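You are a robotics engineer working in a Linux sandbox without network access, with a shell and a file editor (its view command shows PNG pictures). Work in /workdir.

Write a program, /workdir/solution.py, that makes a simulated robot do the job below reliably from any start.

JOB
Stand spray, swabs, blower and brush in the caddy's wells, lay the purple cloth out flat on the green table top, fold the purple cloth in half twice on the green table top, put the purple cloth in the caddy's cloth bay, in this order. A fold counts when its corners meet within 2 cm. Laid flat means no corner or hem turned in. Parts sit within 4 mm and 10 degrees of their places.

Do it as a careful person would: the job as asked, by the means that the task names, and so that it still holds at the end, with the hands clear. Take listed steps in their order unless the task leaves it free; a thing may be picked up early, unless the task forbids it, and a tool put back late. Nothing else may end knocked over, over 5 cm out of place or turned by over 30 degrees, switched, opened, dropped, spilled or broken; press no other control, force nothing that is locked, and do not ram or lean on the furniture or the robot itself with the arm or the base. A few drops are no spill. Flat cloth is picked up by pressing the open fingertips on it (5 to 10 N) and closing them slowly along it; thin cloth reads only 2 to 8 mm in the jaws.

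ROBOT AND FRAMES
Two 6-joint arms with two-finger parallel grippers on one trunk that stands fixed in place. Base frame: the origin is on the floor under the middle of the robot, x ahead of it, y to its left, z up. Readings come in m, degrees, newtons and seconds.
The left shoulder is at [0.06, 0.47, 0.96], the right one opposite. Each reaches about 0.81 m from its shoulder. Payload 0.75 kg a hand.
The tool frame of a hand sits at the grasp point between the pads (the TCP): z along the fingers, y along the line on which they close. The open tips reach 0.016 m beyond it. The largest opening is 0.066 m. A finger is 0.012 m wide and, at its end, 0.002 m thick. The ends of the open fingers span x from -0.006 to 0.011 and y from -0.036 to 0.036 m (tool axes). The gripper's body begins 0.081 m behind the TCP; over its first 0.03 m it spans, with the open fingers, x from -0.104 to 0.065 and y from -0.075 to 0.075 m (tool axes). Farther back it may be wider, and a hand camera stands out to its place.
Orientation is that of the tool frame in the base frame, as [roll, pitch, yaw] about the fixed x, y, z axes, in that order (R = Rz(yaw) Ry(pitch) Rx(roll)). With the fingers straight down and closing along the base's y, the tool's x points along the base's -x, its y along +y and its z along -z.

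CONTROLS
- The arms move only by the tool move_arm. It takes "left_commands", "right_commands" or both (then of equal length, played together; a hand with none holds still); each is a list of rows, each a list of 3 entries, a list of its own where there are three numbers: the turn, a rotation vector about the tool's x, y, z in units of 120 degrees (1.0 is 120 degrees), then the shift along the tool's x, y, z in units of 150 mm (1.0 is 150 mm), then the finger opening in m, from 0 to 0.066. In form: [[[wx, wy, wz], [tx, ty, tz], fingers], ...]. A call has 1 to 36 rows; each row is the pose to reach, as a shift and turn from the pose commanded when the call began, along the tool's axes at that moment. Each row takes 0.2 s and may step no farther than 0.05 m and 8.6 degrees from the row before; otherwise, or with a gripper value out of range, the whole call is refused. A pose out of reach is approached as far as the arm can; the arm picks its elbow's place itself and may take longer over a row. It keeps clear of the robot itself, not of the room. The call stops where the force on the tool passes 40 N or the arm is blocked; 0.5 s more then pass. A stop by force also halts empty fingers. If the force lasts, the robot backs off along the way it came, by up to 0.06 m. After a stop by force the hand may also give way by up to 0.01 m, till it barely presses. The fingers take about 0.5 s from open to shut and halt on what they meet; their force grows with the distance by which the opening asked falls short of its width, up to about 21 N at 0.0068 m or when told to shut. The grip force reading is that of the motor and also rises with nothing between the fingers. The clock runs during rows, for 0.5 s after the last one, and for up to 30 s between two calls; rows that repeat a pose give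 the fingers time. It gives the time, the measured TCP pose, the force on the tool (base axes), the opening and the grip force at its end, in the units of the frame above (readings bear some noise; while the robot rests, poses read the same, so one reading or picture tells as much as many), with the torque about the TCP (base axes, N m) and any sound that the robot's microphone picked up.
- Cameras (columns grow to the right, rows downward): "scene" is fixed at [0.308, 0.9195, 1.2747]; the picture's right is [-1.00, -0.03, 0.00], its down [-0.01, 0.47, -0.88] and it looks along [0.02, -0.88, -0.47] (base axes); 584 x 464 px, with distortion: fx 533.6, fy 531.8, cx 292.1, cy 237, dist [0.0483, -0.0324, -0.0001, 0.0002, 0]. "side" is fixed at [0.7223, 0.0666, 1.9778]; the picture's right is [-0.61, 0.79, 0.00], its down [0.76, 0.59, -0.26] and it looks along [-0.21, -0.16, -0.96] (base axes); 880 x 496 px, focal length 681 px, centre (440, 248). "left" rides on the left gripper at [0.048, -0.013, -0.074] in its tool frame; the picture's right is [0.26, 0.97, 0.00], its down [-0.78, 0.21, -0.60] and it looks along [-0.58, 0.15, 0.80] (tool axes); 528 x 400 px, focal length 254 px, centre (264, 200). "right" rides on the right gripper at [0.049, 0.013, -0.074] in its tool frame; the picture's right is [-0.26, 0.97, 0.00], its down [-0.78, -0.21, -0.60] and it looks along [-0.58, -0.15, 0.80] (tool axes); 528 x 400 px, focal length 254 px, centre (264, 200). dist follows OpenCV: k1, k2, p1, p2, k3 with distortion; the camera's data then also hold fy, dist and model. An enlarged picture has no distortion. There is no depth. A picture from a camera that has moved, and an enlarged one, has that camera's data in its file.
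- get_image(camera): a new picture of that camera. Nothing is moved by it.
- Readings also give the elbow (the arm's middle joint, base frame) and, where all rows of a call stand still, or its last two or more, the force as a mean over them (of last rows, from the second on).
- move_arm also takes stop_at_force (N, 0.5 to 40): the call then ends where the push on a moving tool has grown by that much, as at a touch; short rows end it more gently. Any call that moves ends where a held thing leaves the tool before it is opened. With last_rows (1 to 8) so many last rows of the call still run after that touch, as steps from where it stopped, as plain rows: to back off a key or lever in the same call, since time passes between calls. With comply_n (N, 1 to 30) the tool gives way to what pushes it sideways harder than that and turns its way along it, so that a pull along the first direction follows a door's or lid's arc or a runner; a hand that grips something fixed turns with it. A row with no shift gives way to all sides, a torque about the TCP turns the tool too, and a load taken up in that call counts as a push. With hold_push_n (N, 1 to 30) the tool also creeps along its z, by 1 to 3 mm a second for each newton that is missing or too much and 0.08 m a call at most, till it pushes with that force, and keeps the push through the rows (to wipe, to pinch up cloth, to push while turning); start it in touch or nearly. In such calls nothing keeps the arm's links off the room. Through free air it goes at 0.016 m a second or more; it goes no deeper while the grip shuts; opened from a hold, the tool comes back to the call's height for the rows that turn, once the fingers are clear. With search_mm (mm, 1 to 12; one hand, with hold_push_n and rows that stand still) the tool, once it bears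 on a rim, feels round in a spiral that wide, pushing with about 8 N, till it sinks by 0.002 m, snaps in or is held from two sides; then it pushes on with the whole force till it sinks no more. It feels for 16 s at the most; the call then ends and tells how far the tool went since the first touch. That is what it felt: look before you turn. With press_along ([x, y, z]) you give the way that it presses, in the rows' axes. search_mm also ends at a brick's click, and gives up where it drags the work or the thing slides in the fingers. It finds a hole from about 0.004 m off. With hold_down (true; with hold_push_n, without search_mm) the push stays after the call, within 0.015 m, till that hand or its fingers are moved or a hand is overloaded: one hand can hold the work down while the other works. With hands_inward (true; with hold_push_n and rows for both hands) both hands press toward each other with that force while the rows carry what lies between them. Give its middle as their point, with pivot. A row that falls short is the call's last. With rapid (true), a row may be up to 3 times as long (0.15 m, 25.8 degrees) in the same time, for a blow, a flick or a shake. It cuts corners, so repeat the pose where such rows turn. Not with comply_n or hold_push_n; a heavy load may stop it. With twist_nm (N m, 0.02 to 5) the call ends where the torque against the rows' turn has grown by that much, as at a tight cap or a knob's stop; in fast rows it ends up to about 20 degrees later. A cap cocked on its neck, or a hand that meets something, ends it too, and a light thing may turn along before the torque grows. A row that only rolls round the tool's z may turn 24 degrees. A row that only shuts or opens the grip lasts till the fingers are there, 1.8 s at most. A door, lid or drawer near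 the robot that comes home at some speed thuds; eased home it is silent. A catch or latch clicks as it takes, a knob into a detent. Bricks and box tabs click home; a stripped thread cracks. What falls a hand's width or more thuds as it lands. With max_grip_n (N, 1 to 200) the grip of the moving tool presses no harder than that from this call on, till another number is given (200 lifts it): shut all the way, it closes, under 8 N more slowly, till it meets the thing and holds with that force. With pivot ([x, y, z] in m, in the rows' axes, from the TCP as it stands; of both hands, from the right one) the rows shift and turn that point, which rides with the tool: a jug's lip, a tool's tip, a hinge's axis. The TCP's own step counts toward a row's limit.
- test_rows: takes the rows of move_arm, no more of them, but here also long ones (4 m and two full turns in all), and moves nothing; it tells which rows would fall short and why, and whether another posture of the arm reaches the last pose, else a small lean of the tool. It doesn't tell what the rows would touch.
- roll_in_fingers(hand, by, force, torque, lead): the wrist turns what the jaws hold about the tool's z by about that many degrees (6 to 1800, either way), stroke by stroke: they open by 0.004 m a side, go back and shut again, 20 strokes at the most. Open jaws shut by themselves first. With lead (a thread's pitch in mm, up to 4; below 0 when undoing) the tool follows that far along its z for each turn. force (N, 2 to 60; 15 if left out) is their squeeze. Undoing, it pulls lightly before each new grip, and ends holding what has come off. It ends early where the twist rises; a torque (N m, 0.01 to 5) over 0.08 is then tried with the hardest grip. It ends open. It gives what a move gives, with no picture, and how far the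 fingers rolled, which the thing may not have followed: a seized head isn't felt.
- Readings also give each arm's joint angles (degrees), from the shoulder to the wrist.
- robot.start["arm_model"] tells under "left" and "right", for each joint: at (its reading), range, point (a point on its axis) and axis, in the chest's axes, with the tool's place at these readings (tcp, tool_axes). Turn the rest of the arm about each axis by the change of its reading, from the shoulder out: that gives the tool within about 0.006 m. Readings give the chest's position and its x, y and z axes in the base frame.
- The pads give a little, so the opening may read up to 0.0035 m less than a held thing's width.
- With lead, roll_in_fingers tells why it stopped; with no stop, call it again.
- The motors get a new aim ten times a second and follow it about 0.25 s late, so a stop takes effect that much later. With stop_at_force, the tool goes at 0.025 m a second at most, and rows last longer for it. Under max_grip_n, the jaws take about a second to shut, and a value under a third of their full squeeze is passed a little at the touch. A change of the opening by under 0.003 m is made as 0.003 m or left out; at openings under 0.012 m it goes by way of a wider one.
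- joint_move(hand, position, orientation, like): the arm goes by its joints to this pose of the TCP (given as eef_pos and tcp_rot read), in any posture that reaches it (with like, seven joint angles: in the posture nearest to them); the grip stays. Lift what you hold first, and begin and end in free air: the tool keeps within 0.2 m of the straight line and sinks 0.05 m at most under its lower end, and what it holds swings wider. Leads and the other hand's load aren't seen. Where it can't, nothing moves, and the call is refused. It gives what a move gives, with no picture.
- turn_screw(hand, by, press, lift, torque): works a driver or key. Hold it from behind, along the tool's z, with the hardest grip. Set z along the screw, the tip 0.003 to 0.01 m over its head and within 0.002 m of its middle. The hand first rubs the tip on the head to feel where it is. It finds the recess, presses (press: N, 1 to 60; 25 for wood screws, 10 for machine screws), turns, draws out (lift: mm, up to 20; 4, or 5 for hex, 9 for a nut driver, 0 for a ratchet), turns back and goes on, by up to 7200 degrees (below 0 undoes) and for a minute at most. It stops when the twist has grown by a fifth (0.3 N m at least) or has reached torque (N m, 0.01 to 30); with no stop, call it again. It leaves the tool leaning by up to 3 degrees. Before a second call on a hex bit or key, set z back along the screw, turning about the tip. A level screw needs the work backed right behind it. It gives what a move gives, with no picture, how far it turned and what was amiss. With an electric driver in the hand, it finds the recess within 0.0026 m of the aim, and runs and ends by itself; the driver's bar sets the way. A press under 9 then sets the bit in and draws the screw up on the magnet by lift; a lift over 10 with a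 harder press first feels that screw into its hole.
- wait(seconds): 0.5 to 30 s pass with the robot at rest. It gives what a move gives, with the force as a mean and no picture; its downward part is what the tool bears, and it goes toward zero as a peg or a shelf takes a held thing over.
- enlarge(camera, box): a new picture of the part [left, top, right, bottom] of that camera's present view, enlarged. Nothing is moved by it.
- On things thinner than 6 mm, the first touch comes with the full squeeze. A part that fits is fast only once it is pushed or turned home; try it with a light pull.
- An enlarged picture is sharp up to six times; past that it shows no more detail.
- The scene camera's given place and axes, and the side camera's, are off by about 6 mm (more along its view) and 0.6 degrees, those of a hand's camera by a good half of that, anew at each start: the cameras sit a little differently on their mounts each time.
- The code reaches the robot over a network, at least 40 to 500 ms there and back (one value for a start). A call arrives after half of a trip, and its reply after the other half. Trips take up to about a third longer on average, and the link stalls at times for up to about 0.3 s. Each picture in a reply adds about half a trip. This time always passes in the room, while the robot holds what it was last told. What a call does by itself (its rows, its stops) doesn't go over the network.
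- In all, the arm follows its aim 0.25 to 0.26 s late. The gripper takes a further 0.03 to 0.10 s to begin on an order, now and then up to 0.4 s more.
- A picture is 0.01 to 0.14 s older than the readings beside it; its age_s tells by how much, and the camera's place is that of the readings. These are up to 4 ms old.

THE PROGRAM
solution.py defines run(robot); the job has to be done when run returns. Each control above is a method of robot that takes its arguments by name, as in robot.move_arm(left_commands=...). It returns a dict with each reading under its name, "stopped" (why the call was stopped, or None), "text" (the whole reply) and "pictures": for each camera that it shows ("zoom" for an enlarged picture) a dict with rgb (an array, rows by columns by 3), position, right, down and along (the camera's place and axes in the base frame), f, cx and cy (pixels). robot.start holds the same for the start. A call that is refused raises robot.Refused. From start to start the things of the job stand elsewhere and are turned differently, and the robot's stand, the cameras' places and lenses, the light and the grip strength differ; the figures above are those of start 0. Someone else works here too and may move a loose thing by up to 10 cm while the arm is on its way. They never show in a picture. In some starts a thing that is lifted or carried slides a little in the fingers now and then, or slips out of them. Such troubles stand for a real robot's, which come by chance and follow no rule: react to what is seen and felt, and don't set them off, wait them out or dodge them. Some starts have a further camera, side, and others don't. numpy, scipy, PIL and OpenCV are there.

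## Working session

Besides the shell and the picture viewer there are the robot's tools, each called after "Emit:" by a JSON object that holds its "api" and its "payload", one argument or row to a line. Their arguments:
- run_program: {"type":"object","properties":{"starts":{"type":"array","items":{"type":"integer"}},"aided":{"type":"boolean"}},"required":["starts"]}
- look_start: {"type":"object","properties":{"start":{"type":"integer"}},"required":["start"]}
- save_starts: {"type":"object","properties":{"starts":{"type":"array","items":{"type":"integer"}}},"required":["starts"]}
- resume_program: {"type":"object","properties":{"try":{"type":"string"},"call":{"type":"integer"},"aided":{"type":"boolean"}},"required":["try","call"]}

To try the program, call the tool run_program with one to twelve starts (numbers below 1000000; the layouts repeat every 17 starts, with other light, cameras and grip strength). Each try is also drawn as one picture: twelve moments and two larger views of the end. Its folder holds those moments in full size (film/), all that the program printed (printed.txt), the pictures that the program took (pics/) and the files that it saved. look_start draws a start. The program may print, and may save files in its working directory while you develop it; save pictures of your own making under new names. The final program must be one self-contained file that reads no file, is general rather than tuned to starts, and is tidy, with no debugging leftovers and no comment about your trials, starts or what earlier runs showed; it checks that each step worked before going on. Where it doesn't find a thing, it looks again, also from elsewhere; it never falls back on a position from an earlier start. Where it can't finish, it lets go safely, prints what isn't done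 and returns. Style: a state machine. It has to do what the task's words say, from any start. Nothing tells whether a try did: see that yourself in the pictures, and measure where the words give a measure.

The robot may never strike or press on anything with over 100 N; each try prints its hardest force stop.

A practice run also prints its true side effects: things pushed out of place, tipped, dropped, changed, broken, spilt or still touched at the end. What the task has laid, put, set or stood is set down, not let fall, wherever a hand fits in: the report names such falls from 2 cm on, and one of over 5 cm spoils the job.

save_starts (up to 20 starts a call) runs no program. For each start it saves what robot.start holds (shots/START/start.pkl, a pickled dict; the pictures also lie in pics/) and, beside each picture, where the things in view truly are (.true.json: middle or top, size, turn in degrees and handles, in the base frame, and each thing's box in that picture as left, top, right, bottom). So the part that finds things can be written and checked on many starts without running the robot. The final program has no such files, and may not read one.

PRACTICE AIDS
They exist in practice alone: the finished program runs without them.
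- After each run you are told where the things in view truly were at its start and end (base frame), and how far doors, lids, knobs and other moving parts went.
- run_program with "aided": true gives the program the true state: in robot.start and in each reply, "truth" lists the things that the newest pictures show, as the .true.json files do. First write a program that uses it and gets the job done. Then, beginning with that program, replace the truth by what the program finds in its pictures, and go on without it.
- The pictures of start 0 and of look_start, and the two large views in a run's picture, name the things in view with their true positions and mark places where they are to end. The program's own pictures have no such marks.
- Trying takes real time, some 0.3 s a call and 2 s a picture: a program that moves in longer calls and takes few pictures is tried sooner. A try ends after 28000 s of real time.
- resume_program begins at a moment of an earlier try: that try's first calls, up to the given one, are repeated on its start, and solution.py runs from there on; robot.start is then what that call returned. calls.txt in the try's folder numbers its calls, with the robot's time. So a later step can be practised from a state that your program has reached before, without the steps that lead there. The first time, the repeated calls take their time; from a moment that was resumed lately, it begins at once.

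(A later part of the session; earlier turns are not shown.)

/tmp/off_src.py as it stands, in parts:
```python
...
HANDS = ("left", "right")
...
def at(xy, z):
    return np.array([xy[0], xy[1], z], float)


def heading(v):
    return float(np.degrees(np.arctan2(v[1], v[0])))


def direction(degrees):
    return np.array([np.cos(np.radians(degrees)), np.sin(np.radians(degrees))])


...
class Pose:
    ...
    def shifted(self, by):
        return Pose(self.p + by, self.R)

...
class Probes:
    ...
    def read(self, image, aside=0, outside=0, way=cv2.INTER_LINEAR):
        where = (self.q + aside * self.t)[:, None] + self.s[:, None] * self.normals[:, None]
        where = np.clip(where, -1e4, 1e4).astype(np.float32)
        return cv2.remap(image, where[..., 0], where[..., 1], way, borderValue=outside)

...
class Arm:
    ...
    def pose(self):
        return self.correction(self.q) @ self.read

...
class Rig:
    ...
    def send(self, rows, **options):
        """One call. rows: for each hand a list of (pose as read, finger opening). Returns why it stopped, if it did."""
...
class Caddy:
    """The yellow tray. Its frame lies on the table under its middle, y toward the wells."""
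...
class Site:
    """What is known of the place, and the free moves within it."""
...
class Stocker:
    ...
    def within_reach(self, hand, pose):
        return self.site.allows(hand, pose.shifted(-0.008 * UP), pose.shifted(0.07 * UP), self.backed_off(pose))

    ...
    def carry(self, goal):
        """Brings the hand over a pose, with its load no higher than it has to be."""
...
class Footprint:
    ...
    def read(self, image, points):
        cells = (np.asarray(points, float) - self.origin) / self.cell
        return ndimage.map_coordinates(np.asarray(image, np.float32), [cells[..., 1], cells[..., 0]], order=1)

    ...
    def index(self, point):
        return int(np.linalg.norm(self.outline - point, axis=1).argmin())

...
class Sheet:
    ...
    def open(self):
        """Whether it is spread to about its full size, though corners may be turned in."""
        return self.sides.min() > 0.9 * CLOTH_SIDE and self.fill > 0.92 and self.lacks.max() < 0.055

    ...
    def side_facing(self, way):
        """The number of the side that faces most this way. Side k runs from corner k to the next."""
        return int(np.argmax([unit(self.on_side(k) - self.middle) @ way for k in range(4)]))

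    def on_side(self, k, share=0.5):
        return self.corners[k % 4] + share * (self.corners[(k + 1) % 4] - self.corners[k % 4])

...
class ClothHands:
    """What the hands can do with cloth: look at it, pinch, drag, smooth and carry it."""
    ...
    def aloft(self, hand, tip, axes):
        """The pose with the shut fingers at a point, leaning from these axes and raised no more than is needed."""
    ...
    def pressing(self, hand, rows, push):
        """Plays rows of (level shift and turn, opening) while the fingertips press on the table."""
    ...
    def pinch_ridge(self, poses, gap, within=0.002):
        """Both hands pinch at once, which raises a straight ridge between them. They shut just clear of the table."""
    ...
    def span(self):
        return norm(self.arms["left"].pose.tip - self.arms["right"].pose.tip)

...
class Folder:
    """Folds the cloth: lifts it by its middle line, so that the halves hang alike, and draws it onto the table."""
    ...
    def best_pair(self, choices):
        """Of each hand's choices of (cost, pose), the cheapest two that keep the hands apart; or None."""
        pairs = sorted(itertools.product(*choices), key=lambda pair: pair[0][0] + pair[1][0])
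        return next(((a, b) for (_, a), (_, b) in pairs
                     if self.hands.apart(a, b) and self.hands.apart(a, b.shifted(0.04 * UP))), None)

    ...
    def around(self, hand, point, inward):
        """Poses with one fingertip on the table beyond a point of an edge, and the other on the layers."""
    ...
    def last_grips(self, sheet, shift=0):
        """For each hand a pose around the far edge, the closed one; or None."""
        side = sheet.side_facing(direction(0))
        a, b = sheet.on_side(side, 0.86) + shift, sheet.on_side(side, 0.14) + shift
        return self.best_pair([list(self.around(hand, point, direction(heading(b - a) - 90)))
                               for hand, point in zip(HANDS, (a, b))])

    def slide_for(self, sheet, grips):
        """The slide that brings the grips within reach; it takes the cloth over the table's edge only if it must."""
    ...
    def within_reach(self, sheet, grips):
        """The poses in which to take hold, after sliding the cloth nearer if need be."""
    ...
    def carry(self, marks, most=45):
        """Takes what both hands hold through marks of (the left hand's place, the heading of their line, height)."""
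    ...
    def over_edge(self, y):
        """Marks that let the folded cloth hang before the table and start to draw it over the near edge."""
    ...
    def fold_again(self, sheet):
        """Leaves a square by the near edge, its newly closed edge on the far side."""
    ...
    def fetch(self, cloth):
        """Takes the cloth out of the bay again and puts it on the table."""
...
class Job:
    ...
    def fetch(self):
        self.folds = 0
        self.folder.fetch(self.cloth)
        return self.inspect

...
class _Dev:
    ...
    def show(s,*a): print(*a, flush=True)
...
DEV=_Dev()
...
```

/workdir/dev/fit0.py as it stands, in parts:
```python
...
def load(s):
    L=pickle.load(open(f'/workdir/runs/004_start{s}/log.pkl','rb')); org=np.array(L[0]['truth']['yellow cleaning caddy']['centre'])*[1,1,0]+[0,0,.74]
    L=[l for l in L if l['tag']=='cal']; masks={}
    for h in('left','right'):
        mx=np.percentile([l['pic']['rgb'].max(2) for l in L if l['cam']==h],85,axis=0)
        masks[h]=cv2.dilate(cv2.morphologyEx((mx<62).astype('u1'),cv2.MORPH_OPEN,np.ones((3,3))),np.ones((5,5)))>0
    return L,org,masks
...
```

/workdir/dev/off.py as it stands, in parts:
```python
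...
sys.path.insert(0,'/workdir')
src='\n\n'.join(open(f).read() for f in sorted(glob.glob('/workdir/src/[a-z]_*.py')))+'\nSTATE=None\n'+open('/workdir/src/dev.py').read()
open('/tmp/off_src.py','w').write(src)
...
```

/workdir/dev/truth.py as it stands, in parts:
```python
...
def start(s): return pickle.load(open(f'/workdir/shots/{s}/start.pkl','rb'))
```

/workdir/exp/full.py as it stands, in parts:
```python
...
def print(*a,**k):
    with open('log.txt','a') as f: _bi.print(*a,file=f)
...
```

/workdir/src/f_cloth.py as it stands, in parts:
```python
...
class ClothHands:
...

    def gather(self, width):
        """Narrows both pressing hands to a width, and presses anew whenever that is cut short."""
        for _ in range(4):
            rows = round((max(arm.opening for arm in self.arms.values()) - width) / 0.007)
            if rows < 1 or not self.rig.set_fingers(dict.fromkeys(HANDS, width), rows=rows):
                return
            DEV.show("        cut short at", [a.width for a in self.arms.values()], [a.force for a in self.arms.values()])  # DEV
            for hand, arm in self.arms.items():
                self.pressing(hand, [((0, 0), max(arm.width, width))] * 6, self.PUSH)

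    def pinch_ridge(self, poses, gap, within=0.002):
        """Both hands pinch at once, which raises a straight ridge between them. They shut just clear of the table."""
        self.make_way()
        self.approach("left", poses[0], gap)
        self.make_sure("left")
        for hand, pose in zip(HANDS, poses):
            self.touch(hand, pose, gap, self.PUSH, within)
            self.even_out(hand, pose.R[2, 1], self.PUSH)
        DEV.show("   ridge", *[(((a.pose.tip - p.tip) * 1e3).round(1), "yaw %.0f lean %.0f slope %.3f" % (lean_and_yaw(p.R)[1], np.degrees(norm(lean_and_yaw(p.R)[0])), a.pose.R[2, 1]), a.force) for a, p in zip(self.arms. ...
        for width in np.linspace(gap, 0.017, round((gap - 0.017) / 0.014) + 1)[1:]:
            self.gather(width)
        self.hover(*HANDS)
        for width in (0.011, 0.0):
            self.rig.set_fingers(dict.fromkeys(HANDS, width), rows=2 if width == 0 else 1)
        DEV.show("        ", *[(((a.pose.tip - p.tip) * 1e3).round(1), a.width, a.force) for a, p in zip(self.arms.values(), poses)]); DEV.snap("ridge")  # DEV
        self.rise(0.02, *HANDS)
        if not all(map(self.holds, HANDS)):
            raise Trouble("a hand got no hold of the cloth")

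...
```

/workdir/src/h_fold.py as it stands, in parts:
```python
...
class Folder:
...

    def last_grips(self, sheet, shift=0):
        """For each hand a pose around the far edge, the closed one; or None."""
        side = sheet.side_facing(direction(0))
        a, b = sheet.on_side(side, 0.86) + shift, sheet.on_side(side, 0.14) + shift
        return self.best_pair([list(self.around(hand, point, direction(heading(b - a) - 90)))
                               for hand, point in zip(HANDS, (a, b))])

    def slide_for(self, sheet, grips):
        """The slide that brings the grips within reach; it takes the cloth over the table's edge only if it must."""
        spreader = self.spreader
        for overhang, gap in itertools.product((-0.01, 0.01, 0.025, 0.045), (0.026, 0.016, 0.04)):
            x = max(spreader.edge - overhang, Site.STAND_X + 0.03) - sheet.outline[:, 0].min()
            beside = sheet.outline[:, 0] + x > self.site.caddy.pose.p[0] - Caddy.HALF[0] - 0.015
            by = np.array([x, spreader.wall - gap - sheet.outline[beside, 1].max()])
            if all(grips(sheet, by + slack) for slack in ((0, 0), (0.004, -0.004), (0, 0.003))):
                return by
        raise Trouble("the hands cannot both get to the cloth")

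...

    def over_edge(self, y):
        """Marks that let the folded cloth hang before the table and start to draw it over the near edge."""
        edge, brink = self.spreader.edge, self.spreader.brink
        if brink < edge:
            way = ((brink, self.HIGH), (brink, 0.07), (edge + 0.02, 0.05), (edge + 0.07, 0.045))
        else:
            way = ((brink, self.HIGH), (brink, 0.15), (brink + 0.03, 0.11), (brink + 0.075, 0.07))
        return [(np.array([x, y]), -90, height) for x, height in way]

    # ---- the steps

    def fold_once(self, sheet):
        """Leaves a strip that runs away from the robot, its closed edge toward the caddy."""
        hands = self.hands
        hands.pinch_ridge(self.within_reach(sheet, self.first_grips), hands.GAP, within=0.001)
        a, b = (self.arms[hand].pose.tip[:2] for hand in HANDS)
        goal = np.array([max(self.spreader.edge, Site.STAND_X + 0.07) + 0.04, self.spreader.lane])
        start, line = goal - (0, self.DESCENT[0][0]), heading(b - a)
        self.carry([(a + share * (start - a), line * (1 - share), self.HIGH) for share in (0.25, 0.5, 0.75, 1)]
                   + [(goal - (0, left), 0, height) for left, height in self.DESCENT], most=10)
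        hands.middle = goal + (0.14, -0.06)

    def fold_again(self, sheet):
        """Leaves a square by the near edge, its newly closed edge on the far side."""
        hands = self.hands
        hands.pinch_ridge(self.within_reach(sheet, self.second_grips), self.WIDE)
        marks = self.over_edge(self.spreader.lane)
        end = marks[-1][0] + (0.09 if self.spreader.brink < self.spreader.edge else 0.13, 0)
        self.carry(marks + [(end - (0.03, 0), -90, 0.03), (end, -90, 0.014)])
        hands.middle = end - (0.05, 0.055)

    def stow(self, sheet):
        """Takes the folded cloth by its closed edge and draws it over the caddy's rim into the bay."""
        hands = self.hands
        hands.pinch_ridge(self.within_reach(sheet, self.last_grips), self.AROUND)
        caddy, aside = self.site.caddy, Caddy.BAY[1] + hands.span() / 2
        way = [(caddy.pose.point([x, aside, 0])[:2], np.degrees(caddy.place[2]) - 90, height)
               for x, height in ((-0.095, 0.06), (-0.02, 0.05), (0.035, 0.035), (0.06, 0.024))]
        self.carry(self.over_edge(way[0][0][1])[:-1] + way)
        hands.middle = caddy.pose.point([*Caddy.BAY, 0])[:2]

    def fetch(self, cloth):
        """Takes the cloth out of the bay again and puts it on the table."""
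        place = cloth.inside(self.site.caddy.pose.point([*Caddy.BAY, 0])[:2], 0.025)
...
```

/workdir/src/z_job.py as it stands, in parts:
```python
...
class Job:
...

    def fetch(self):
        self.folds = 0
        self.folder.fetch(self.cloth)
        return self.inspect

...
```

```bash
cd /workdir && cat /tmp/a.txt; for s in 18 19 20 21 22 29 31; do echo == $s; sed -n '/^fold/,$p' runs/077_start$s/log.txt | grep "sheet\|^fold\|^stow\|beyond\|widths\|^spread" | head -11 | cut -c1-170; done
```

```text
==== layout 0 0 [ 0.328 -0.648] [ 0.5544  0.1884 -0.0004]
   slide right [-0.012 -0.064] 0.0 [ 0.5   -0.257  0.747] yaw 30
   un right [ 0.48  -0.273  0.752] yaw -30 lean 20
   un left [ 0.48  -0.052  0.752] yaw -24 lean 30
   slide right [0.18 0.  ] 0 [ 0.473 -0.161  0.752] yaw 15
==== layout 8 0 [ 0.32  -0.704] [0.5479 0.1485 0.0417]
   un right [ 0.46  -0.317  0.752] yaw -30 lean 20
   un left [ 0.46  -0.096  0.752] yaw -24 lean 43
   slide right [0.192 0.   ] 0 [ 0.453 -0.205  0.749] yaw 15
==== layout 1 0 [ 0.276 -0.694] [0.4899 0.1502 0.0329]
   un right [ 0.416 -0.314  0.752] yaw -15 lean 20
   un left [ 0.416 -0.093  0.752] yaw -24 lean 30
   slide right [0.192 0.   ] 0 [ 0.409 -0.203  0.752] yaw 15
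==== layout 3 0 [ 0.276 -0.644] [ 0.4977  0.1925 -0.001 ]
   un right [ 0.488 -0.269  0.752] yaw -30 lean 20
   un left [ 0.488 -0.048  0.752] yaw -24 lean 30
   slide right [0.12 0.  ] 0 [ 0.481 -0.157  0.752] yaw 15
==== layout 6 0 [ 0.228 -0.698] [0.4535 0.1404 0.0035]
   un right [ 0.428 -0.321  0.752] yaw 0 lean 20
   un left [ 0.428 -0.1    0.752] yaw -39 lean 30
   slide right [0.132 0.   ] 0 [ 0.421 -0.209  0.751] yaw 15
==== layout 12 0 [ 0.228 -0.648] [0.4535 0.1904 0.0035]
   un right [ 0.488 -0.271  0.752] yaw -0 lean 20
   un left [ 0.488 -0.05   0.752] yaw -12 lean 37
   slide right [0.072 0.   ] 0 [ 0.481 -0.16   0.752] yaw 30
== 18
fold  call 286 t 532.4 real 18.8
   widths [0.0018, 0.0021]
     sheet [149, 319, 157, 318] fill 1.00 lacks [1, -1, 2, 7] raised [3, 6, 3, 1] at [309, -219] pairs [11, 15, 308, 309, 315, 316]
fold  call 325 t 608.5 real 22.0
     sheet [159, 160, 160, 159] fill 1.01 lacks [1, 3, 4, 6] raised [1, 1, 2, 2] at [351, -201] pairs [8, 11, 11, 13, 14, 20]
stow  call 376 t 692.7 real 26.6
   widths [0.0024, 0.0028]
     sheet [140, 158, 136, 156] fill 1.01 lacks [3, 3, 6, 3] raised [1, 2, 1, 1] at [436, -5] pairs [6, 12, 13, 14, 17, 26]
   beyond bay -0.0148 [0.5    0.1411 0.0056]
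== 19
fold  call 326 t 570.4 real 20.2
   widths [0.0019, 0.0016]
     sheet [156, 315, 154, 317] fill 1.01 lacks [6, -2, 0, 1] raised [1, 4, 1, 1] at [380, -155] pairs [10, 19, 299, 307, 312, 320]
fold  call 368 t 644.3 real 23.4
     sheet [166, 159, 182, 167] fill 1.00 lacks [1, 3, 14, 4] raised [1, 1, 3, 2] at [396, -139] pairs [15, 22, 24, 195, 198, 203]
stow  call 418 t 729.5 real 27.8
   widths [0.0024, 0.0016]
     sheet [178, 128, 162, 170] fill 0.99 lacks [16, 3, 2, 12] raised [7, 7, 3, 4] at [480, 52] pairs [23, 35, 39, 49, 68, 68]
   beyond bay -0.0055 [0.5463 0.1974 0.0127]
== 20
fold  call 227 t 426.4 real 13.9
   widths [0.0019, 0.0019]
     sheet [152, 318, 155, 312] fill 1.01 lacks [0, 0, 3, 0] raised [1, 2, 2, 2] at [319, -156] pairs [5, 12, 301, 304, 312, 315]
fold  call 264 t 504.7 real 17.0
     sheet [155, 155, 156, 159] fill 1.01 lacks [1, 1, 1, 3] raised [3, 2, 1, 4] at [364, -162] pairs [8, 13, 14, 17, 20, 21]
stow  call 314 t 598.0 real 22.2
   widths [0.0024, 0.003]
     sheet [162, 130, 154, 144] fill 1.00 lacks [9, 0, 1, 2] raised [1, 2, 1, 2] at [435, 48] pairs [8, 13, 16, 21, 22, 22]
   beyond bay -0.0140 [0.4977 0.1934 0.0031]
== 21
fold  call 295 t 532.0 real 21.5
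   widths [0.0019, 0.0017]
     sheet [154, 317, 154, 313] fill 1.01 lacks [3, -2, 5, 1] raised [1, 4, 1, 2] at [330, -159] pairs [8, 10, 308, 311, 313, 316]
fold  call 337 t 611.2 real 25.3
     sheet [157, 161, 161, 155] fill 1.01 lacks [1, 3, 4, 2] raised [3, 1, 3, 4] at [365, -134] pairs [7, 14, 17, 21, 22, 25]
stow  call 390 t 700.4 real 31.1
   widths [0.0024, 0.0086]
   beyond bay -0.0122 [0.4988 0.2    0.0284]
     sheet [126, 153, 137, 204] fill 0.92 lacks [3, 5, 27, 3] raised [8, 11, 14, 4] at [355, -132] pairs [59, 69, 118, 146, 181, 197]
spread  call 445 t 807.1 real 39.9
spread  call 457 t 831.1 real 41.1
== 22
fold  call 343 t 675.7 real 27.8
   widths [0.0018, 0.0018]
     sheet [163, 316, 146, 321] fill 1.00 lacks [10, 0, -4, 2] raised [7, 2, 3, 2] at [326, -163] pairs [9, 29, 297, 303, 315, 321]
fold  call 383 t 751.2 real 31.1
     sheet [171, 167, 155, 164] fill 0.99 lacks [4, 17, -1, 4] raised [2, 1, 2, 3] at [373, -147] pairs [15, 21, 24, 29, 30, 32]
stow  call 438 t 843.5 real 36.6
   widths [0.0026, 0.0091]
     sheet [157, 156, 138, 159] fill 1.01 lacks [3, 8, 0, 3] raised [2, 1, 2, 1] at [443, 52] pairs [19, 20, 34, 51, 53, 70]
   beyond bay -0.0138 [0.5026 0.189  0.0044]
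== 29
fold  call 246 t 449.3 real 16.3
     sheet [301, 304, 315, 312] fill 1.01 lacks [-4, 1, 2, 8] raised [3, 4, 0, 1] at [252, -315] pairs [301, 309, 311, 312, 428, 444]
   widths [0.0018, 0.0018]
     sheet [318, 156, 311, 153] fill 1.01 lacks [-2, -1, 2, 1] raised [6, 3, 4, 2] at [296, -154] pairs [4, 8, 307, 309, 314, 316]
fold  call 292 t 541.9 real 19.4
     sheet [184, 160, 179, 156] fill 0.99 lacks [1, 19, 6, 1] raised [2, 3, 5, 1] at [334, -148] pairs [8, 11, 17, 211, 216, 221]
spread  call 339 t 617.8 real 24.4
     sheet [146, 174, 180, 189] fill 1.05 lacks [2, 0, -18, 2] raised [4, 4, 14, 13] at [229, -177] pairs [155, 173, 216, 221, 230, 295]
spread  call 376 t 701.8 real 29.1
spread  call 389 t 724.8 real 29.9
     sheet [242, 325, 177, 306] fill 0.86 lacks [8, 53, 2, -1] raised [14, 10, 2, 6] at [336, -202] pairs [164, 193, 225, 227, 306, 380]
== 31
fold  call 440 t 904.2 real 34.4
   widths [0.0019, 0.0019]
     sheet [156, 315, 156, 318] fill 1.00 lacks [6, -1, 0, 3] raised [2, 1, 1, 2] at [280, -172] pairs [17, 19, 292, 301, 309, 319]
fold  call 476 t 975.7 real 39.2
     sheet [163, 156, 157, 167] fill 1.00 lacks [10, 3, 7, 3] raised [3, 3, 4, 1] at [327, -182] pairs [19, 24, 31, 31, 36, 41]
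stow  call 528 t 1058.9 real 48.8
```

```bash
cd /workdir && cat > /tmp/ed.py <<'E'
def sub(path,old,new,count=1):
    s=open(path).read(); assert old in s,(path,old); open(path,'w').write(s.replace(old,new,count))
def cut(path,start,end,new):
    s=open(path).read(); i=s.index(start); j=s.index(end,i) if end else len(s); open(path,'w').write(s[:i]+new+s[j:])
a,b,c,d,e,f,g,h,z=['/workdir/src/'+n+'.py' for n in 'a_core b_caddy c_survey d_stock e_clothsight f_cloth g_spread h_fold z_job'.split()]
E
python - <<'E'
exec(open('/tmp/ed.py').read())
cut(h,"    def over_edge(self","    # ---- the steps","")
cut(h,"    def last_grips(self","    def slide_for(",'''    def last_grips(self, sheet, shift=0):
        """For each hand a pose around the near edge, the closed one; or None."""
        side = sheet.side_facing(direction(180))
        a, b = sheet.on_side(side, 0.13) + shift, sheet.on_side(side, 0.87) + shift
        return self.best_pair([list(self.around(hand, point, direction(heading(b - a) + 90)))
                               for hand, point in zip(HANDS, (a, b))])

''')
sub(h,"Site.STAND_X + 0.07) + 0.04, self.spreader.lane])","Site.STAND_X + 0.07) + 0.03, self.spreader.lane])")
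cut(h,"    def fold_again(","    def fetch(",'''    def fold_again(self, sheet):
        """Leaves a square with its newly closed edge toward the robot."""
        hands = self.hands
        hands.pinch_ridge(self.within_reach(sheet, self.second_grips), self.WIDE)
        goal = np.array([max(self.spreader.edge, Site.STAND_X + 0.04) + 0.06, self.spreader.lane])
        self.carry([(goal + (left, 0), -90, height) for left, height in self.DESCENT])
        hands.middle = goal + (0.05, -0.055)

    def stow(self, sheet):
        """Takes the folded cloth by its closed edge, sets its open edge down in the bay and lays it back from there."""
        hands, caddy = self.hands, self.site.caddy
        poses = self.within_reach(sheet, self.last_grips)
        hands.pinch_ridge(poses, self.AROUND, still=direction(heading(poses[1].tip - poses[0].tip) + 90))
        aside = Caddy.BAY[1] - 0.006 + np.array([0.5, -0.5]) * hands.span()
        axes = self.arms["right"].pose.R
        far = next((x for x in (0.08, 0.07) if hands.aloft("right", caddy.pose.point([x, aside[1], 0.125]), axes).R[2, 2] < -0.4), 0.06)
        way = ((0, 0.17), (0, 0.135), (0.03, 0.11), (0.07, 0.072), (0.11, 0.04), (0.13, 0.02))
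        self.carry([(caddy.pose.point([far - back, aside[0], 0])[:2], np.degrees(caddy.place[2]) - 90, height) for back, height in way])
        hands.middle = caddy.pose.point([*Caddy.BAY, 0])[:2]

''')
cut(f,"    def gather(self","    def pinch_ridge(",'''    def narrow(self, width, rows, still):
        """Narrows both hands. Where `still` gives a way, they follow their jaws on that side, which stay in place."""
        return self.rig.send({hand: [(arm.aim.shifted(at(still, 0) * (arm.opening - w) / 2), w)
                                     for w in np.linspace(arm.opening, width, rows + 1)[1:]]
                              for hand, arm in self.arms.items()})

    def gather(self, width, still):
        """Narrows both pressing hands to a width, and presses anew whenever that is cut short."""
        for _ in range(4):
            rows = round((max(arm.opening for arm in self.arms.values()) - width) / 0.007)
            if rows < 1 or not self.narrow(width, rows, still):
                return
            DEV.show("        cut short at", [a.width for a in self.arms.values()], [a.force for a in self.arms.values()])  # DEV
            for hand, arm in self.arms.items():
                self.pressing(hand, [((0, 0), max(arm.width, width))] * 6, self.PUSH)

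''')
sub(f,"def pinch_ridge(self, poses, gap, within=0.002):","def pinch_ridge(self, poses, gap, within=0.002, still=(0, 0)):")
sub(f,"            self.gather(width)\n","            self.gather(width, still)\n")
E
cat > exp/var.py <<'E'
_full_run=run
def run(robot):
    k=int(abs(robot.start['pictures']['scene']['position'][0])*1e4)
    ClothHands.GAP=(.04,.032)[k%2]; Folder.BITE=(.03,.022)[k//2%2]
    print('VARIANT',ClothHands.GAP,Folder.BITE); _bi.print('V',ClothHands.GAP,Folder.BITE,end=' ')
    _full_run(robot)
E
python dev/t_fold.py 123 0 8 3 14 2>&1 | grep -v "ridge\|array\|widths" | cut -c1-170; python - <<'E'
import pickle,glob
for s in range(17):
    try: st=pickle.load(open('/workdir/shots/%d/start.pkl'%s,'rb')); print(s,st['pictures']['scene']['position'],end=' | ')
    except Exception as e: pass
E
```

```text
==== layout 0 [ 0.328 -0.648] [ 0.5544  0.1884 -0.0004]
-- fold_once
      [514 -24  80] y -91 l 24  [ 517 -299   80] y -90 l  0  
      [514 -24 170] y -91 l 28  [ 517 -299  170] y -90 l  0  
      [477 -70 170] y -68 l 30  [ 584 -323  170] y -68 l  0  
      [ 439 -116  170] y -45 l 34  [ 635 -309  170] y -45 l  8  
      [ 402 -162  170] y -21 l 40  [ 657 -266  170] y -23 l 16  
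      [ 365 -208  170] y   3 l 49  [ 640 -208  170] y  -1 l 20  
      [ 365 -208  160] y   3 l 49  [ 640 -208  160] y  -1 l 16  
      [ 365 -178  125] y   2 l 37  [ 640 -178  125] y  -1 l 20  
      [ 365 -128   80] y   1 l 22  [ 640 -128   80] y  -1 l 24  
      [365 -68  35] y  -0 l 12  [640 -68  35] y  -1 l 32  
      [365 -28  14] y  -1 l 10  [640 -28  14] y  -1 l 44  
-- fold_again
      [516 -31  80] y -90 l 43  [ 517 -138   80] y  90 l 20  
      [516 -31 170] y -90 l 43  [ 517 -138  170] y  90 l 20  
      [575 -28 160] y -94 l 52  [ 575 -135  160] y  89 l 20  
      [545 -28 125] y -92 l 46  [ 545 -135  125] y  89 l 20  
      [495 -28  80] y -91 l 43  [ 495 -135   80] y  89 l 20  
      [435 -28  35] y -91 l 43  [ 435 -135   35] y  89 l 20  
      [395 -28  14] y -91 l 43  [ 395 -135   14] y  89 l 20  
-- stow
TROUBLE the hands cannot both get to the cloth
  File "/workdir/dev/t_fold.py", line 15, in <module>
  File "/tmp/off_src.py", line 2532, in stow
  File "/tmp/off_src.py", line 2479, in within_reach
  File "/tmp/off_src.py", line 2471, in slide_for
cpu 1.0
==== layout 8 [ 0.32  -0.704] [0.5479 0.1485 0.0417]
-- fold_once
   nearer [-0.045 -0.004] misfit 0.0000
      [460 -72  80] y -91 l 25  [ 465 -347   80] y -90 l  0  
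      [460 -72 170] y -91 l 29  [ 465 -347  170] y -90 l  0  
      [ 434 -117  170] y -68 l 34  [ 543 -370  170] y -68 l  0  
      [ 409 -162  170] y -45 l 42  [ 605 -355  170] y -45 l  0  
      [ 383 -207  170] y -21 l 52  [ 638 -311  170] y -23 l  8  
      [ 357 -252  170] y   4 l 60  [ 632 -252  170] y  -1 l 12  
      [ 357 -252  160] y   4 l 60  [ 632 -252  160] y  -1 l 12  
      [ 357 -222  125] y   3 l 49  [ 632 -222  125] y  -1 l 12  
      [ 357 -172   80] y   1 l 33  [ 632 -172   80] y  -1 l 16  
      [ 357 -112   35] y  -0 l 19  [ 632 -112   35] y  -1 l 24  
      [357 -72  14] y  -1 l 12  [632 -72  14] y  -1 l 32  
-- fold_again
   nearer [-0.047 -0.001] misfit 0.0000
      [460 -76  80] y -90 l 37  [ 463 -182   80] y -90 l  0  
      [460 -76 170] y -90 l 37  [ 463 -182  170] y -90 l  0  
      [567 -72 160] y -98 l 56  [ 567 -178  160] y -91 l  4  
      [537 -72 125] y -95 l 50  [ 537 -178  125] y -91 l  0  
      [487 -72  80] y -92 l 37  [ 487 -178   80] y -91 l  0  
      [427 -72  35] y -92 l 37  [ 427 -178   35] y -91 l  0  
      [387 -72  14] y -92 l 37  [ 387 -178   14] y -91 l  0  
-- stow
TROUBLE the hands cannot both get to the cloth
  File "/workdir/dev/t_fold.py", line 15, in <module>
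  File "/tmp/off_src.py", line 2532, in stow
  File "/tmp/off_src.py", line 2479, in within_reach
  File "/tmp/off_src.py", line 2471, in slide_for
cpu 1.6
==== layout 3 [ 0.276 -0.644] [ 0.4977  0.1925 -0.001 ]
-- fold_once
      [462 -20  80] y -90 l 13  [ 465 -294   80] y -90 l  0  
      [462 -20 170] y -90 l 17  [ 465 -294  170] y -90 l  0  
      [425 -66 170] y -68 l 22  [ 532 -318  170] y -68 l  0  
      [ 387 -112  170] y -45 l 26  [ 583 -305  170] y -45 l  0  
      [ 350 -158  170] y -22 l 32  [ 604 -262  170] y -23 l  4  
      [ 313 -204  170] y   2 l 41  [ 587 -204  170] y  -1 l  8  
      [ 313 -204  160] y   2 l 41  [ 587 -204  160] y  -1 l  4  
      [ 313 -174  125] y   2 l 33  [ 587 -174  125] y  -1 l  8  
      [ 313 -124   80] y   0 l 18  [ 587 -124   80] y  -1 l 12  
      [313 -64  35] y  -1 l 10  [587 -64  35] y  -1 l 20  
      [313 -24  14] y  -1 l 10  [587 -24  14] y  -1 l 28  
-- fold_again
      [464 -27  80] y -90 l 35  [ 465 -133   80] y -90 l 15  
      [464 -27 170] y -90 l 35  [ 465 -133  170] y -90 l 15  
      [523 -24 160] y -92 l 36  [ 523 -130  160] y -91 l 10  
      [493 -24 125] y -91 l 35  [ 493 -130  125] y -91 l 15  
      [443 -24  80] y -91 l 35  [ 443 -130   80] y -91 l 15  
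      [383 -24  35] y -91 l 35  [ 383 -130   35] y -91 l 15  
      [343 -24  14] y -91 l 35  [ 343 -130   14] y -91 l 15  
-- stow
TROUBLE the hands cannot both get to the cloth
  File "/workdir/dev/t_fold.py", line 15, in <module>
  File "/tmp/off_src.py", line 2532, in stow
  File "/tmp/off_src.py", line 2479, in within_reach
  File "/tmp/off_src.py", line 2471, in slide_for
cpu 1.0
==== layout 14 [ 0.178 -0.648] [0.4035 0.1904 0.0035]
-- fold_once
      [429 -23  80] y -90 l 10  [ 432 -297   80] y -90 l  0  
      [429 -23 170] y -90 l 13  [ 432 -297  170] y -90 l  0  
      [392 -69 170] y -68 l 18  [ 499 -320  170] y -68 l  0  
      [ 354 -114  170] y -45 l 22  [ 549 -307  170] y -45 l  0  
      [ 317 -160  170] y -22 l 32  [ 570 -264  170] y -23 l 12  
      [ 280 -206  170] y   2 l 40  [ 554 -206  170] y  -1 l  8  
      [ 280 -206  160] y   2 l 36  [ 554 -206  160] y  -1 l  8  
      [ 280 -176  125] y   1 l 29  [ 554 -176  125] y  -1 l  8  
      [ 280 -126   80] y  -0 l 15  [ 554 -126   80] y  -1 l  8  
      [280 -66  35] y  -1 l 10  [554 -66  35] y  -1 l 12  
      [280 -26  14] y  -1 l 10  [554 -26  14] y  -1 l 20  
-- fold_again
      [431 -30  80] y  90 l 15  [ 432 -135   80] y -90 l 15  
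      [431 -30 170] y  90 l 15  [ 432 -135  170] y -90 l 15  
      [460 -26 160] y  89 l 17  [ 460 -131  160] y -91 l 10  
      [430 -26 125] y  89 l 15  [ 430 -131  125] y -91 l 15  
      [380 -26  80] y  89 l 15  [ 380 -131   80] y -91 l 15  
      [320 -26  35] y  89 l 15  [ 320 -131   35] y -91 l 15  
      [280 -26  14] y  89 l 15  [ 280 -131   14] y -91 l 15  
-- stow
      [294 -32  80] y -91 l 30  [ 296 -140   80] y  92 l 37  
      [294 -32 170] y -91 l 30  [ 296 -140  170] y  92 l 37  
      [484 173 170] y -92 l 30  [484  65 170] y  91 l 37  
      [484 173 135] y -92 l 30  [484  65 135] y  91 l 37  
      [454 172 110] y -92 l 30  [454  65 110] y  91 l 37  
      [414 172  72] y -92 l 30  [414  65  72] y  91 l 37  
      [374 172  40] y -92 l 30  [374  64  40] y  91 l 37  
      [354 172  20] y -92 l 30  [354  64  20] y  91 l 37  
cpu 1.4
0 [0.308  0.9195 1.2747] | 1 [-0.0078  0.7842  1.3239] | 2 [0.3143 1.6162 1.5631] | 3 [0.3421 0.8995 1.3523] | 4 [0.3402 0.9096 1.3636] | 5 [0.4032 0.9791 1.0997] | 6 [0.2958 0.9327 1.1015] | 7 [0.3477 0.9465 1.2337] | 8 [0.1142 1.1976 1.2829] | 9 [0.2146 0.8717 1.2366] | 10 [0.3132 1.321  1.1594] | 11 [0.0626 1.2455 1.2777] | 12 [0.4337 0.9259 1.3557] | 13 [0.5828 0.969  1.1433] | 14 [0.3335 1.3298 1.1292] | 15 [-0.0167  1.2459  1.1989] | 16 [0.1014 1.2717 1.2701] | 
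```

```bash
cd /workdir && wc -l src/*.py && cat src/h_fold.py
```

```text
   439 src/a_core.py
   230 src/b_caddy.py
   276 src/b_things.py
   193 src/c_survey.py
   360 src/d_stock.py
   128 src/dev.py
   249 src/e_clothsight.py
   383 src/f_cloth.py
   244 src/g_spread.py
   163 src/h_fold.py
   197 src/z_job.py
  2862 total
# ------------------------------------------------------------------ folding the cloth

class Folder:
    """Folds the cloth: lifts it by its middle line, so that the halves hang alike, and draws it onto the table."""

    WIDE = 0.06         # the opening with which two layers are pinched
    AROUND = 0.05       # the opening with which the closed edge is taken
    BITE = 0.03         # how far within that edge the inner fingertip starts
    HIGH = 0.17         # how high the hands hold a hanging half
    DESCENT = ((0.18, 0.16), (0.15, 0.125), (0.1, 0.08), (0.04, 0.035), (0.0, 0.014))   # way left, and height

    def __init__(self, spreader):
        self.spreader, self.hands, self.site, self.arms = spreader, spreader.hands, spreader.site, spreader.arms

    # ---- where to take hold

    def grips(self, places, gap, turning=0, tilt=0):
        """For each hand a pose on the table, with the jaws across the line between the places; or None."""
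        line, choices = heading(places[1] - places[0]), []
        for hand, place in zip(HANDS, places):
            wrists = {yaw: wrap(yaw - self.arms[hand].bearing(place)) for yaw in (line, line + 180)}
            options = [((wrist / 300) ** 2 + (lean / 60) ** 2, turn(at(np.radians(tilt) * direction(line), 0)) @ hand_axes(yaw, lean))
                       for yaw, wrist in wrists.items() if max(abs(wrist), abs(wrist + turning)) < 145
                       for lean in self.hands.LEANS]
            choices.append([(cost, tip_pose(at(place, TABLE_Z), R)) for cost, R in options
                            if self.hands.can_press(hand, [place], R, gap)])
            if not choices[-1]:
                return None
        return self.best_pair(choices)

    def best_pair(self, choices):
        """Of each hand's choices of (cost, pose), the cheapest two that keep the hands apart; or None."""
        pairs = sorted(itertools.product(*choices), key=lambda pair: pair[0][0] + pair[1][0])
        return next(((a, b) for (_, a), (_, b) in pairs
                     if self.hands.apart(a, b) and self.hands.apart(a, b.shifted(0.04 * UP))), None)

    @staticmethod
    def across(sheet, side, insets):
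        """Two places on the line from the middle of a side to the middle of the opposite one."""
        a, b = sheet.on_side(side), sheet.on_side(side + 2)
        return np.array([a + insets[0] * unit(b - a), b + insets[1] * unit(a - b)])

    def first_grips(self, sheet, shift=0):
        for side in sheet.side_facing(direction(100)), sheet.side_facing(direction(190)):
            places = self.across(sheet, side, (0.016, 0.016)) + shift
            poses = self.grips(places, self.hands.GAP, wrap(-heading(places[1] - places[0])))
            if poses:
                return poses
        return None

    def second_grips(self, sheet, shift=0):
        return self.grips(self.across(sheet, sheet.side_facing(direction(90)), (0.02, 0.024)) + shift, self.WIDE)

    def around(self, hand, point, inward):
        """Poses with one fingertip on the table beyond a point of an edge, and the other on the layers."""
        place = point + (self.BITE - self.AROUND / 2) * inward
        tilt = turn(0.004 / self.AROUND * np.cross(at(inward, 0), UP))
        for yaw, lean in itertools.product(heading(inward) + np.array([90, -90]), self.hands.LEANS):
            R, wrist = tilt @ hand_axes(yaw, lean), wrap(yaw - self.arms[hand].bearing(place))
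            if abs(wrist) < 145 and self.hands.can_press(hand, [place], R, self.AROUND):
                # The hands lean apart already, as they must in the bay.
                leaning = R[1, 2] - (0.6 if hand == "right" else -0.3)
                yield (wrist / 300) ** 2 + 4 * leaning ** 2, tip_pose(at(place, TABLE_Z), R)

    def last_grips(self, sheet, shift=0):
        """For each hand a pose around the near edge, the closed one; or None."""
        side = sheet.side_facing(direction(180))
        a, b = sheet.on_side(side, 0.13) + shift, sheet.on_side(side, 0.87) + shift
        return self.best_pair([list(self.around(hand, point, direction(heading(b - a) + 90)))
                               for hand, point in zip(HANDS, (a, b))])

    def slide_for(self, sheet, grips):
        """The slide that brings the grips within reach; it takes the cloth over the table's edge only if it must."""
        spreader = self.spreader
        for overhang, gap in itertools.product((-0.01, 0.01, 0.025, 0.045), (0.026, 0.016, 0.04)):
            x = max(spreader.edge - overhang, Site.STAND_X + 0.03) - sheet.outline[:, 0].min()
            beside = sheet.outline[:, 0] + x > self.site.caddy.pose.p[0] - Caddy.HALF[0] - 0.015
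            by = np.array([x, spreader.wall - gap - sheet.outline[beside, 1].max()])
            if all(grips(sheet, by + slack) for slack in ((0, 0), (0.004, -0.004), (0, 0.003))):
                return by
        raise Trouble("the hands cannot both get to the cloth")

    def within_reach(self, sheet, grips):
        """The poses in which to take hold, after sliding the cloth nearer if need be."""
        for _ in range(3):
            poses = grips(sheet)
            if poses:
                return poses
            by = self.slide_for(sheet, grips)
            ahead = min(0.4 * ((sheet.outline - sheet.middle) @ unit(by)).max(), 0.06)
            self.hands.drag(sheet.middle + ahead * unit(by), by)
            cloth = self.hands.scan(flat=True)
            was, sheet = sheet, sheet.moved_onto(cloth, by, self.spreader.edge)
            DEV.show("   nearer", by, "misfit %.4f" % sheet.misfit); DEV.sheet(self.site, Sheet(cloth))  # DEV
            if sheet.misfit > 0.008:
                break
            if cloth.outline[:, 0].min() > self.spreader.edge and abs(cloth.area / was.area - 1) < 0.03:
                sheet = Sheet(cloth)
        raise Trouble("the cloth could not be slid within reach")

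    # ---- drawing it down

    def carry(self, marks, most=45):
        """Takes what both hands hold through marks of (the left hand's place, the heading of their line, height)."""
        a, b = (self.arms[hand].pose.tip[:2] for hand in HANDS)
        axes, span = [steeper(self.arms[hand].pose.R, most) for hand in HANDS], norm(b - a) + 0.004
        marks = [(a, heading(b - a), 0.08), (a, heading(b - a), self.HIGH)] + marks
        way = [self.hands.both_aloft([at(place + aside * direction(line), TABLE_Z + height) for aside in (0, span)],
                                     [spin(line - heading(b - a)) @ R for R in axes]) for place, line, height in marks]
        DEV.way(self, way)  # DEV
        self.hands.together(way[:2])
        DEV.snap("up", "scene"); DEV.show("   widths", [a.width for a in self.arms.values()])  # DEV
        self.hands.together(way[2:3], rest=8)
        self.hands.together(way[3:], step=0.02)
        DEV.snap("down", "scene")  # DEV
        self.hands.release(*HANDS)

    # ---- the steps

    def fold_once(self, sheet):
        """Leaves a strip that runs away from the robot, its closed edge toward the caddy."""
        hands = self.hands
        hands.pinch_ridge(self.within_reach(sheet, self.first_grips), hands.GAP, within=0.001)
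        a, b = (self.arms[hand].pose.tip[:2] for hand in HANDS)
        goal = np.array([max(self.spreader.edge, Site.STAND_X + 0.07) + 0.03, self.spreader.lane])
        start, line = goal - (0, self.DESCENT[0][0]), heading(b - a)
        self.carry([(a + share * (start - a), line * (1 - share), self.HIGH) for share in (0.25, 0.5, 0.75, 1)]
                   + [(goal - (0, left), 0, height) for left, height in self.DESCENT], most=10)
        hands.middle = goal + (0.14, -0.06)

    def fold_again(self, sheet):
        """Leaves a square with its newly closed edge toward the robot."""
        hands = self.hands
        hands.pinch_ridge(self.within_reach(sheet, self.second_grips), self.WIDE)
        goal = np.array([max(self.spreader.edge, Site.STAND_X + 0.04) + 0.06, self.spreader.lane])
        self.carry([(goal + (left, 0), -90, height) for left, height in self.DESCENT])
        hands.middle = goal + (0.05, -0.055)

    def stow(self, sheet):
        """Takes the folded cloth by its closed edge, sets its open edge down in the bay and lays it back from there."""
        hands, caddy = self.hands, self.site.caddy
        poses = self.within_reach(sheet, self.last_grips)
        hands.pinch_ridge(poses, self.AROUND, still=direction(heading(poses[1].tip - poses[0].tip) + 90))
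        aside = Caddy.BAY[1] - 0.006 + np.array([0.5, -0.5]) * hands.span()
        axes = self.arms["right"].pose.R
        far = next((x for x in (0.08, 0.07) if hands.aloft("right", caddy.pose.point([x, aside[1], 0.125]), axes).R[2, 2] < -0.4), 0.06)
        way = ((0, 0.17), (0, 0.135), (0.03, 0.11), (0.07, 0.072), (0.11, 0.04), (0.13, 0.02))
        self.carry([(caddy.pose.point([far - back, aside[0], 0])[:2], np.degrees(caddy.place[2]) - 90, height) for back, height in way])
        hands.middle = caddy.pose.point([*Caddy.BAY, 0])[:2]

    def fetch(self, cloth):
        """Takes the cloth out of the bay again and puts it on the table."""
        place = cloth.inside(self.site.caddy.pose.point([*Caddy.BAY, 0])[:2], 0.025)
        poses = (tip_pose(at(place, TABLE_Z + Caddy.FLOOR_Z), hand_axes(yaw, lean))
                 for lean in self.hands.LEANS for yaw in (-45, -70, -20))
        pose = next((pose for pose in poses if self.site.allows("left", pose.shifted(-0.013 * UP), pose.shifted(0.04 * UP))
                     and self.hands.clear(pose.shifted(0.008 * UP), self.hands.GAP)), None)
        if pose is None:
            raise GiveUp("the cloth cannot be taken out of the caddy")
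        self.site.use("left")
        self.hands.pinch("left", pose, direction(180))
        self.hands.rise(0.1, "left")
        self.spreader.put_down()
```

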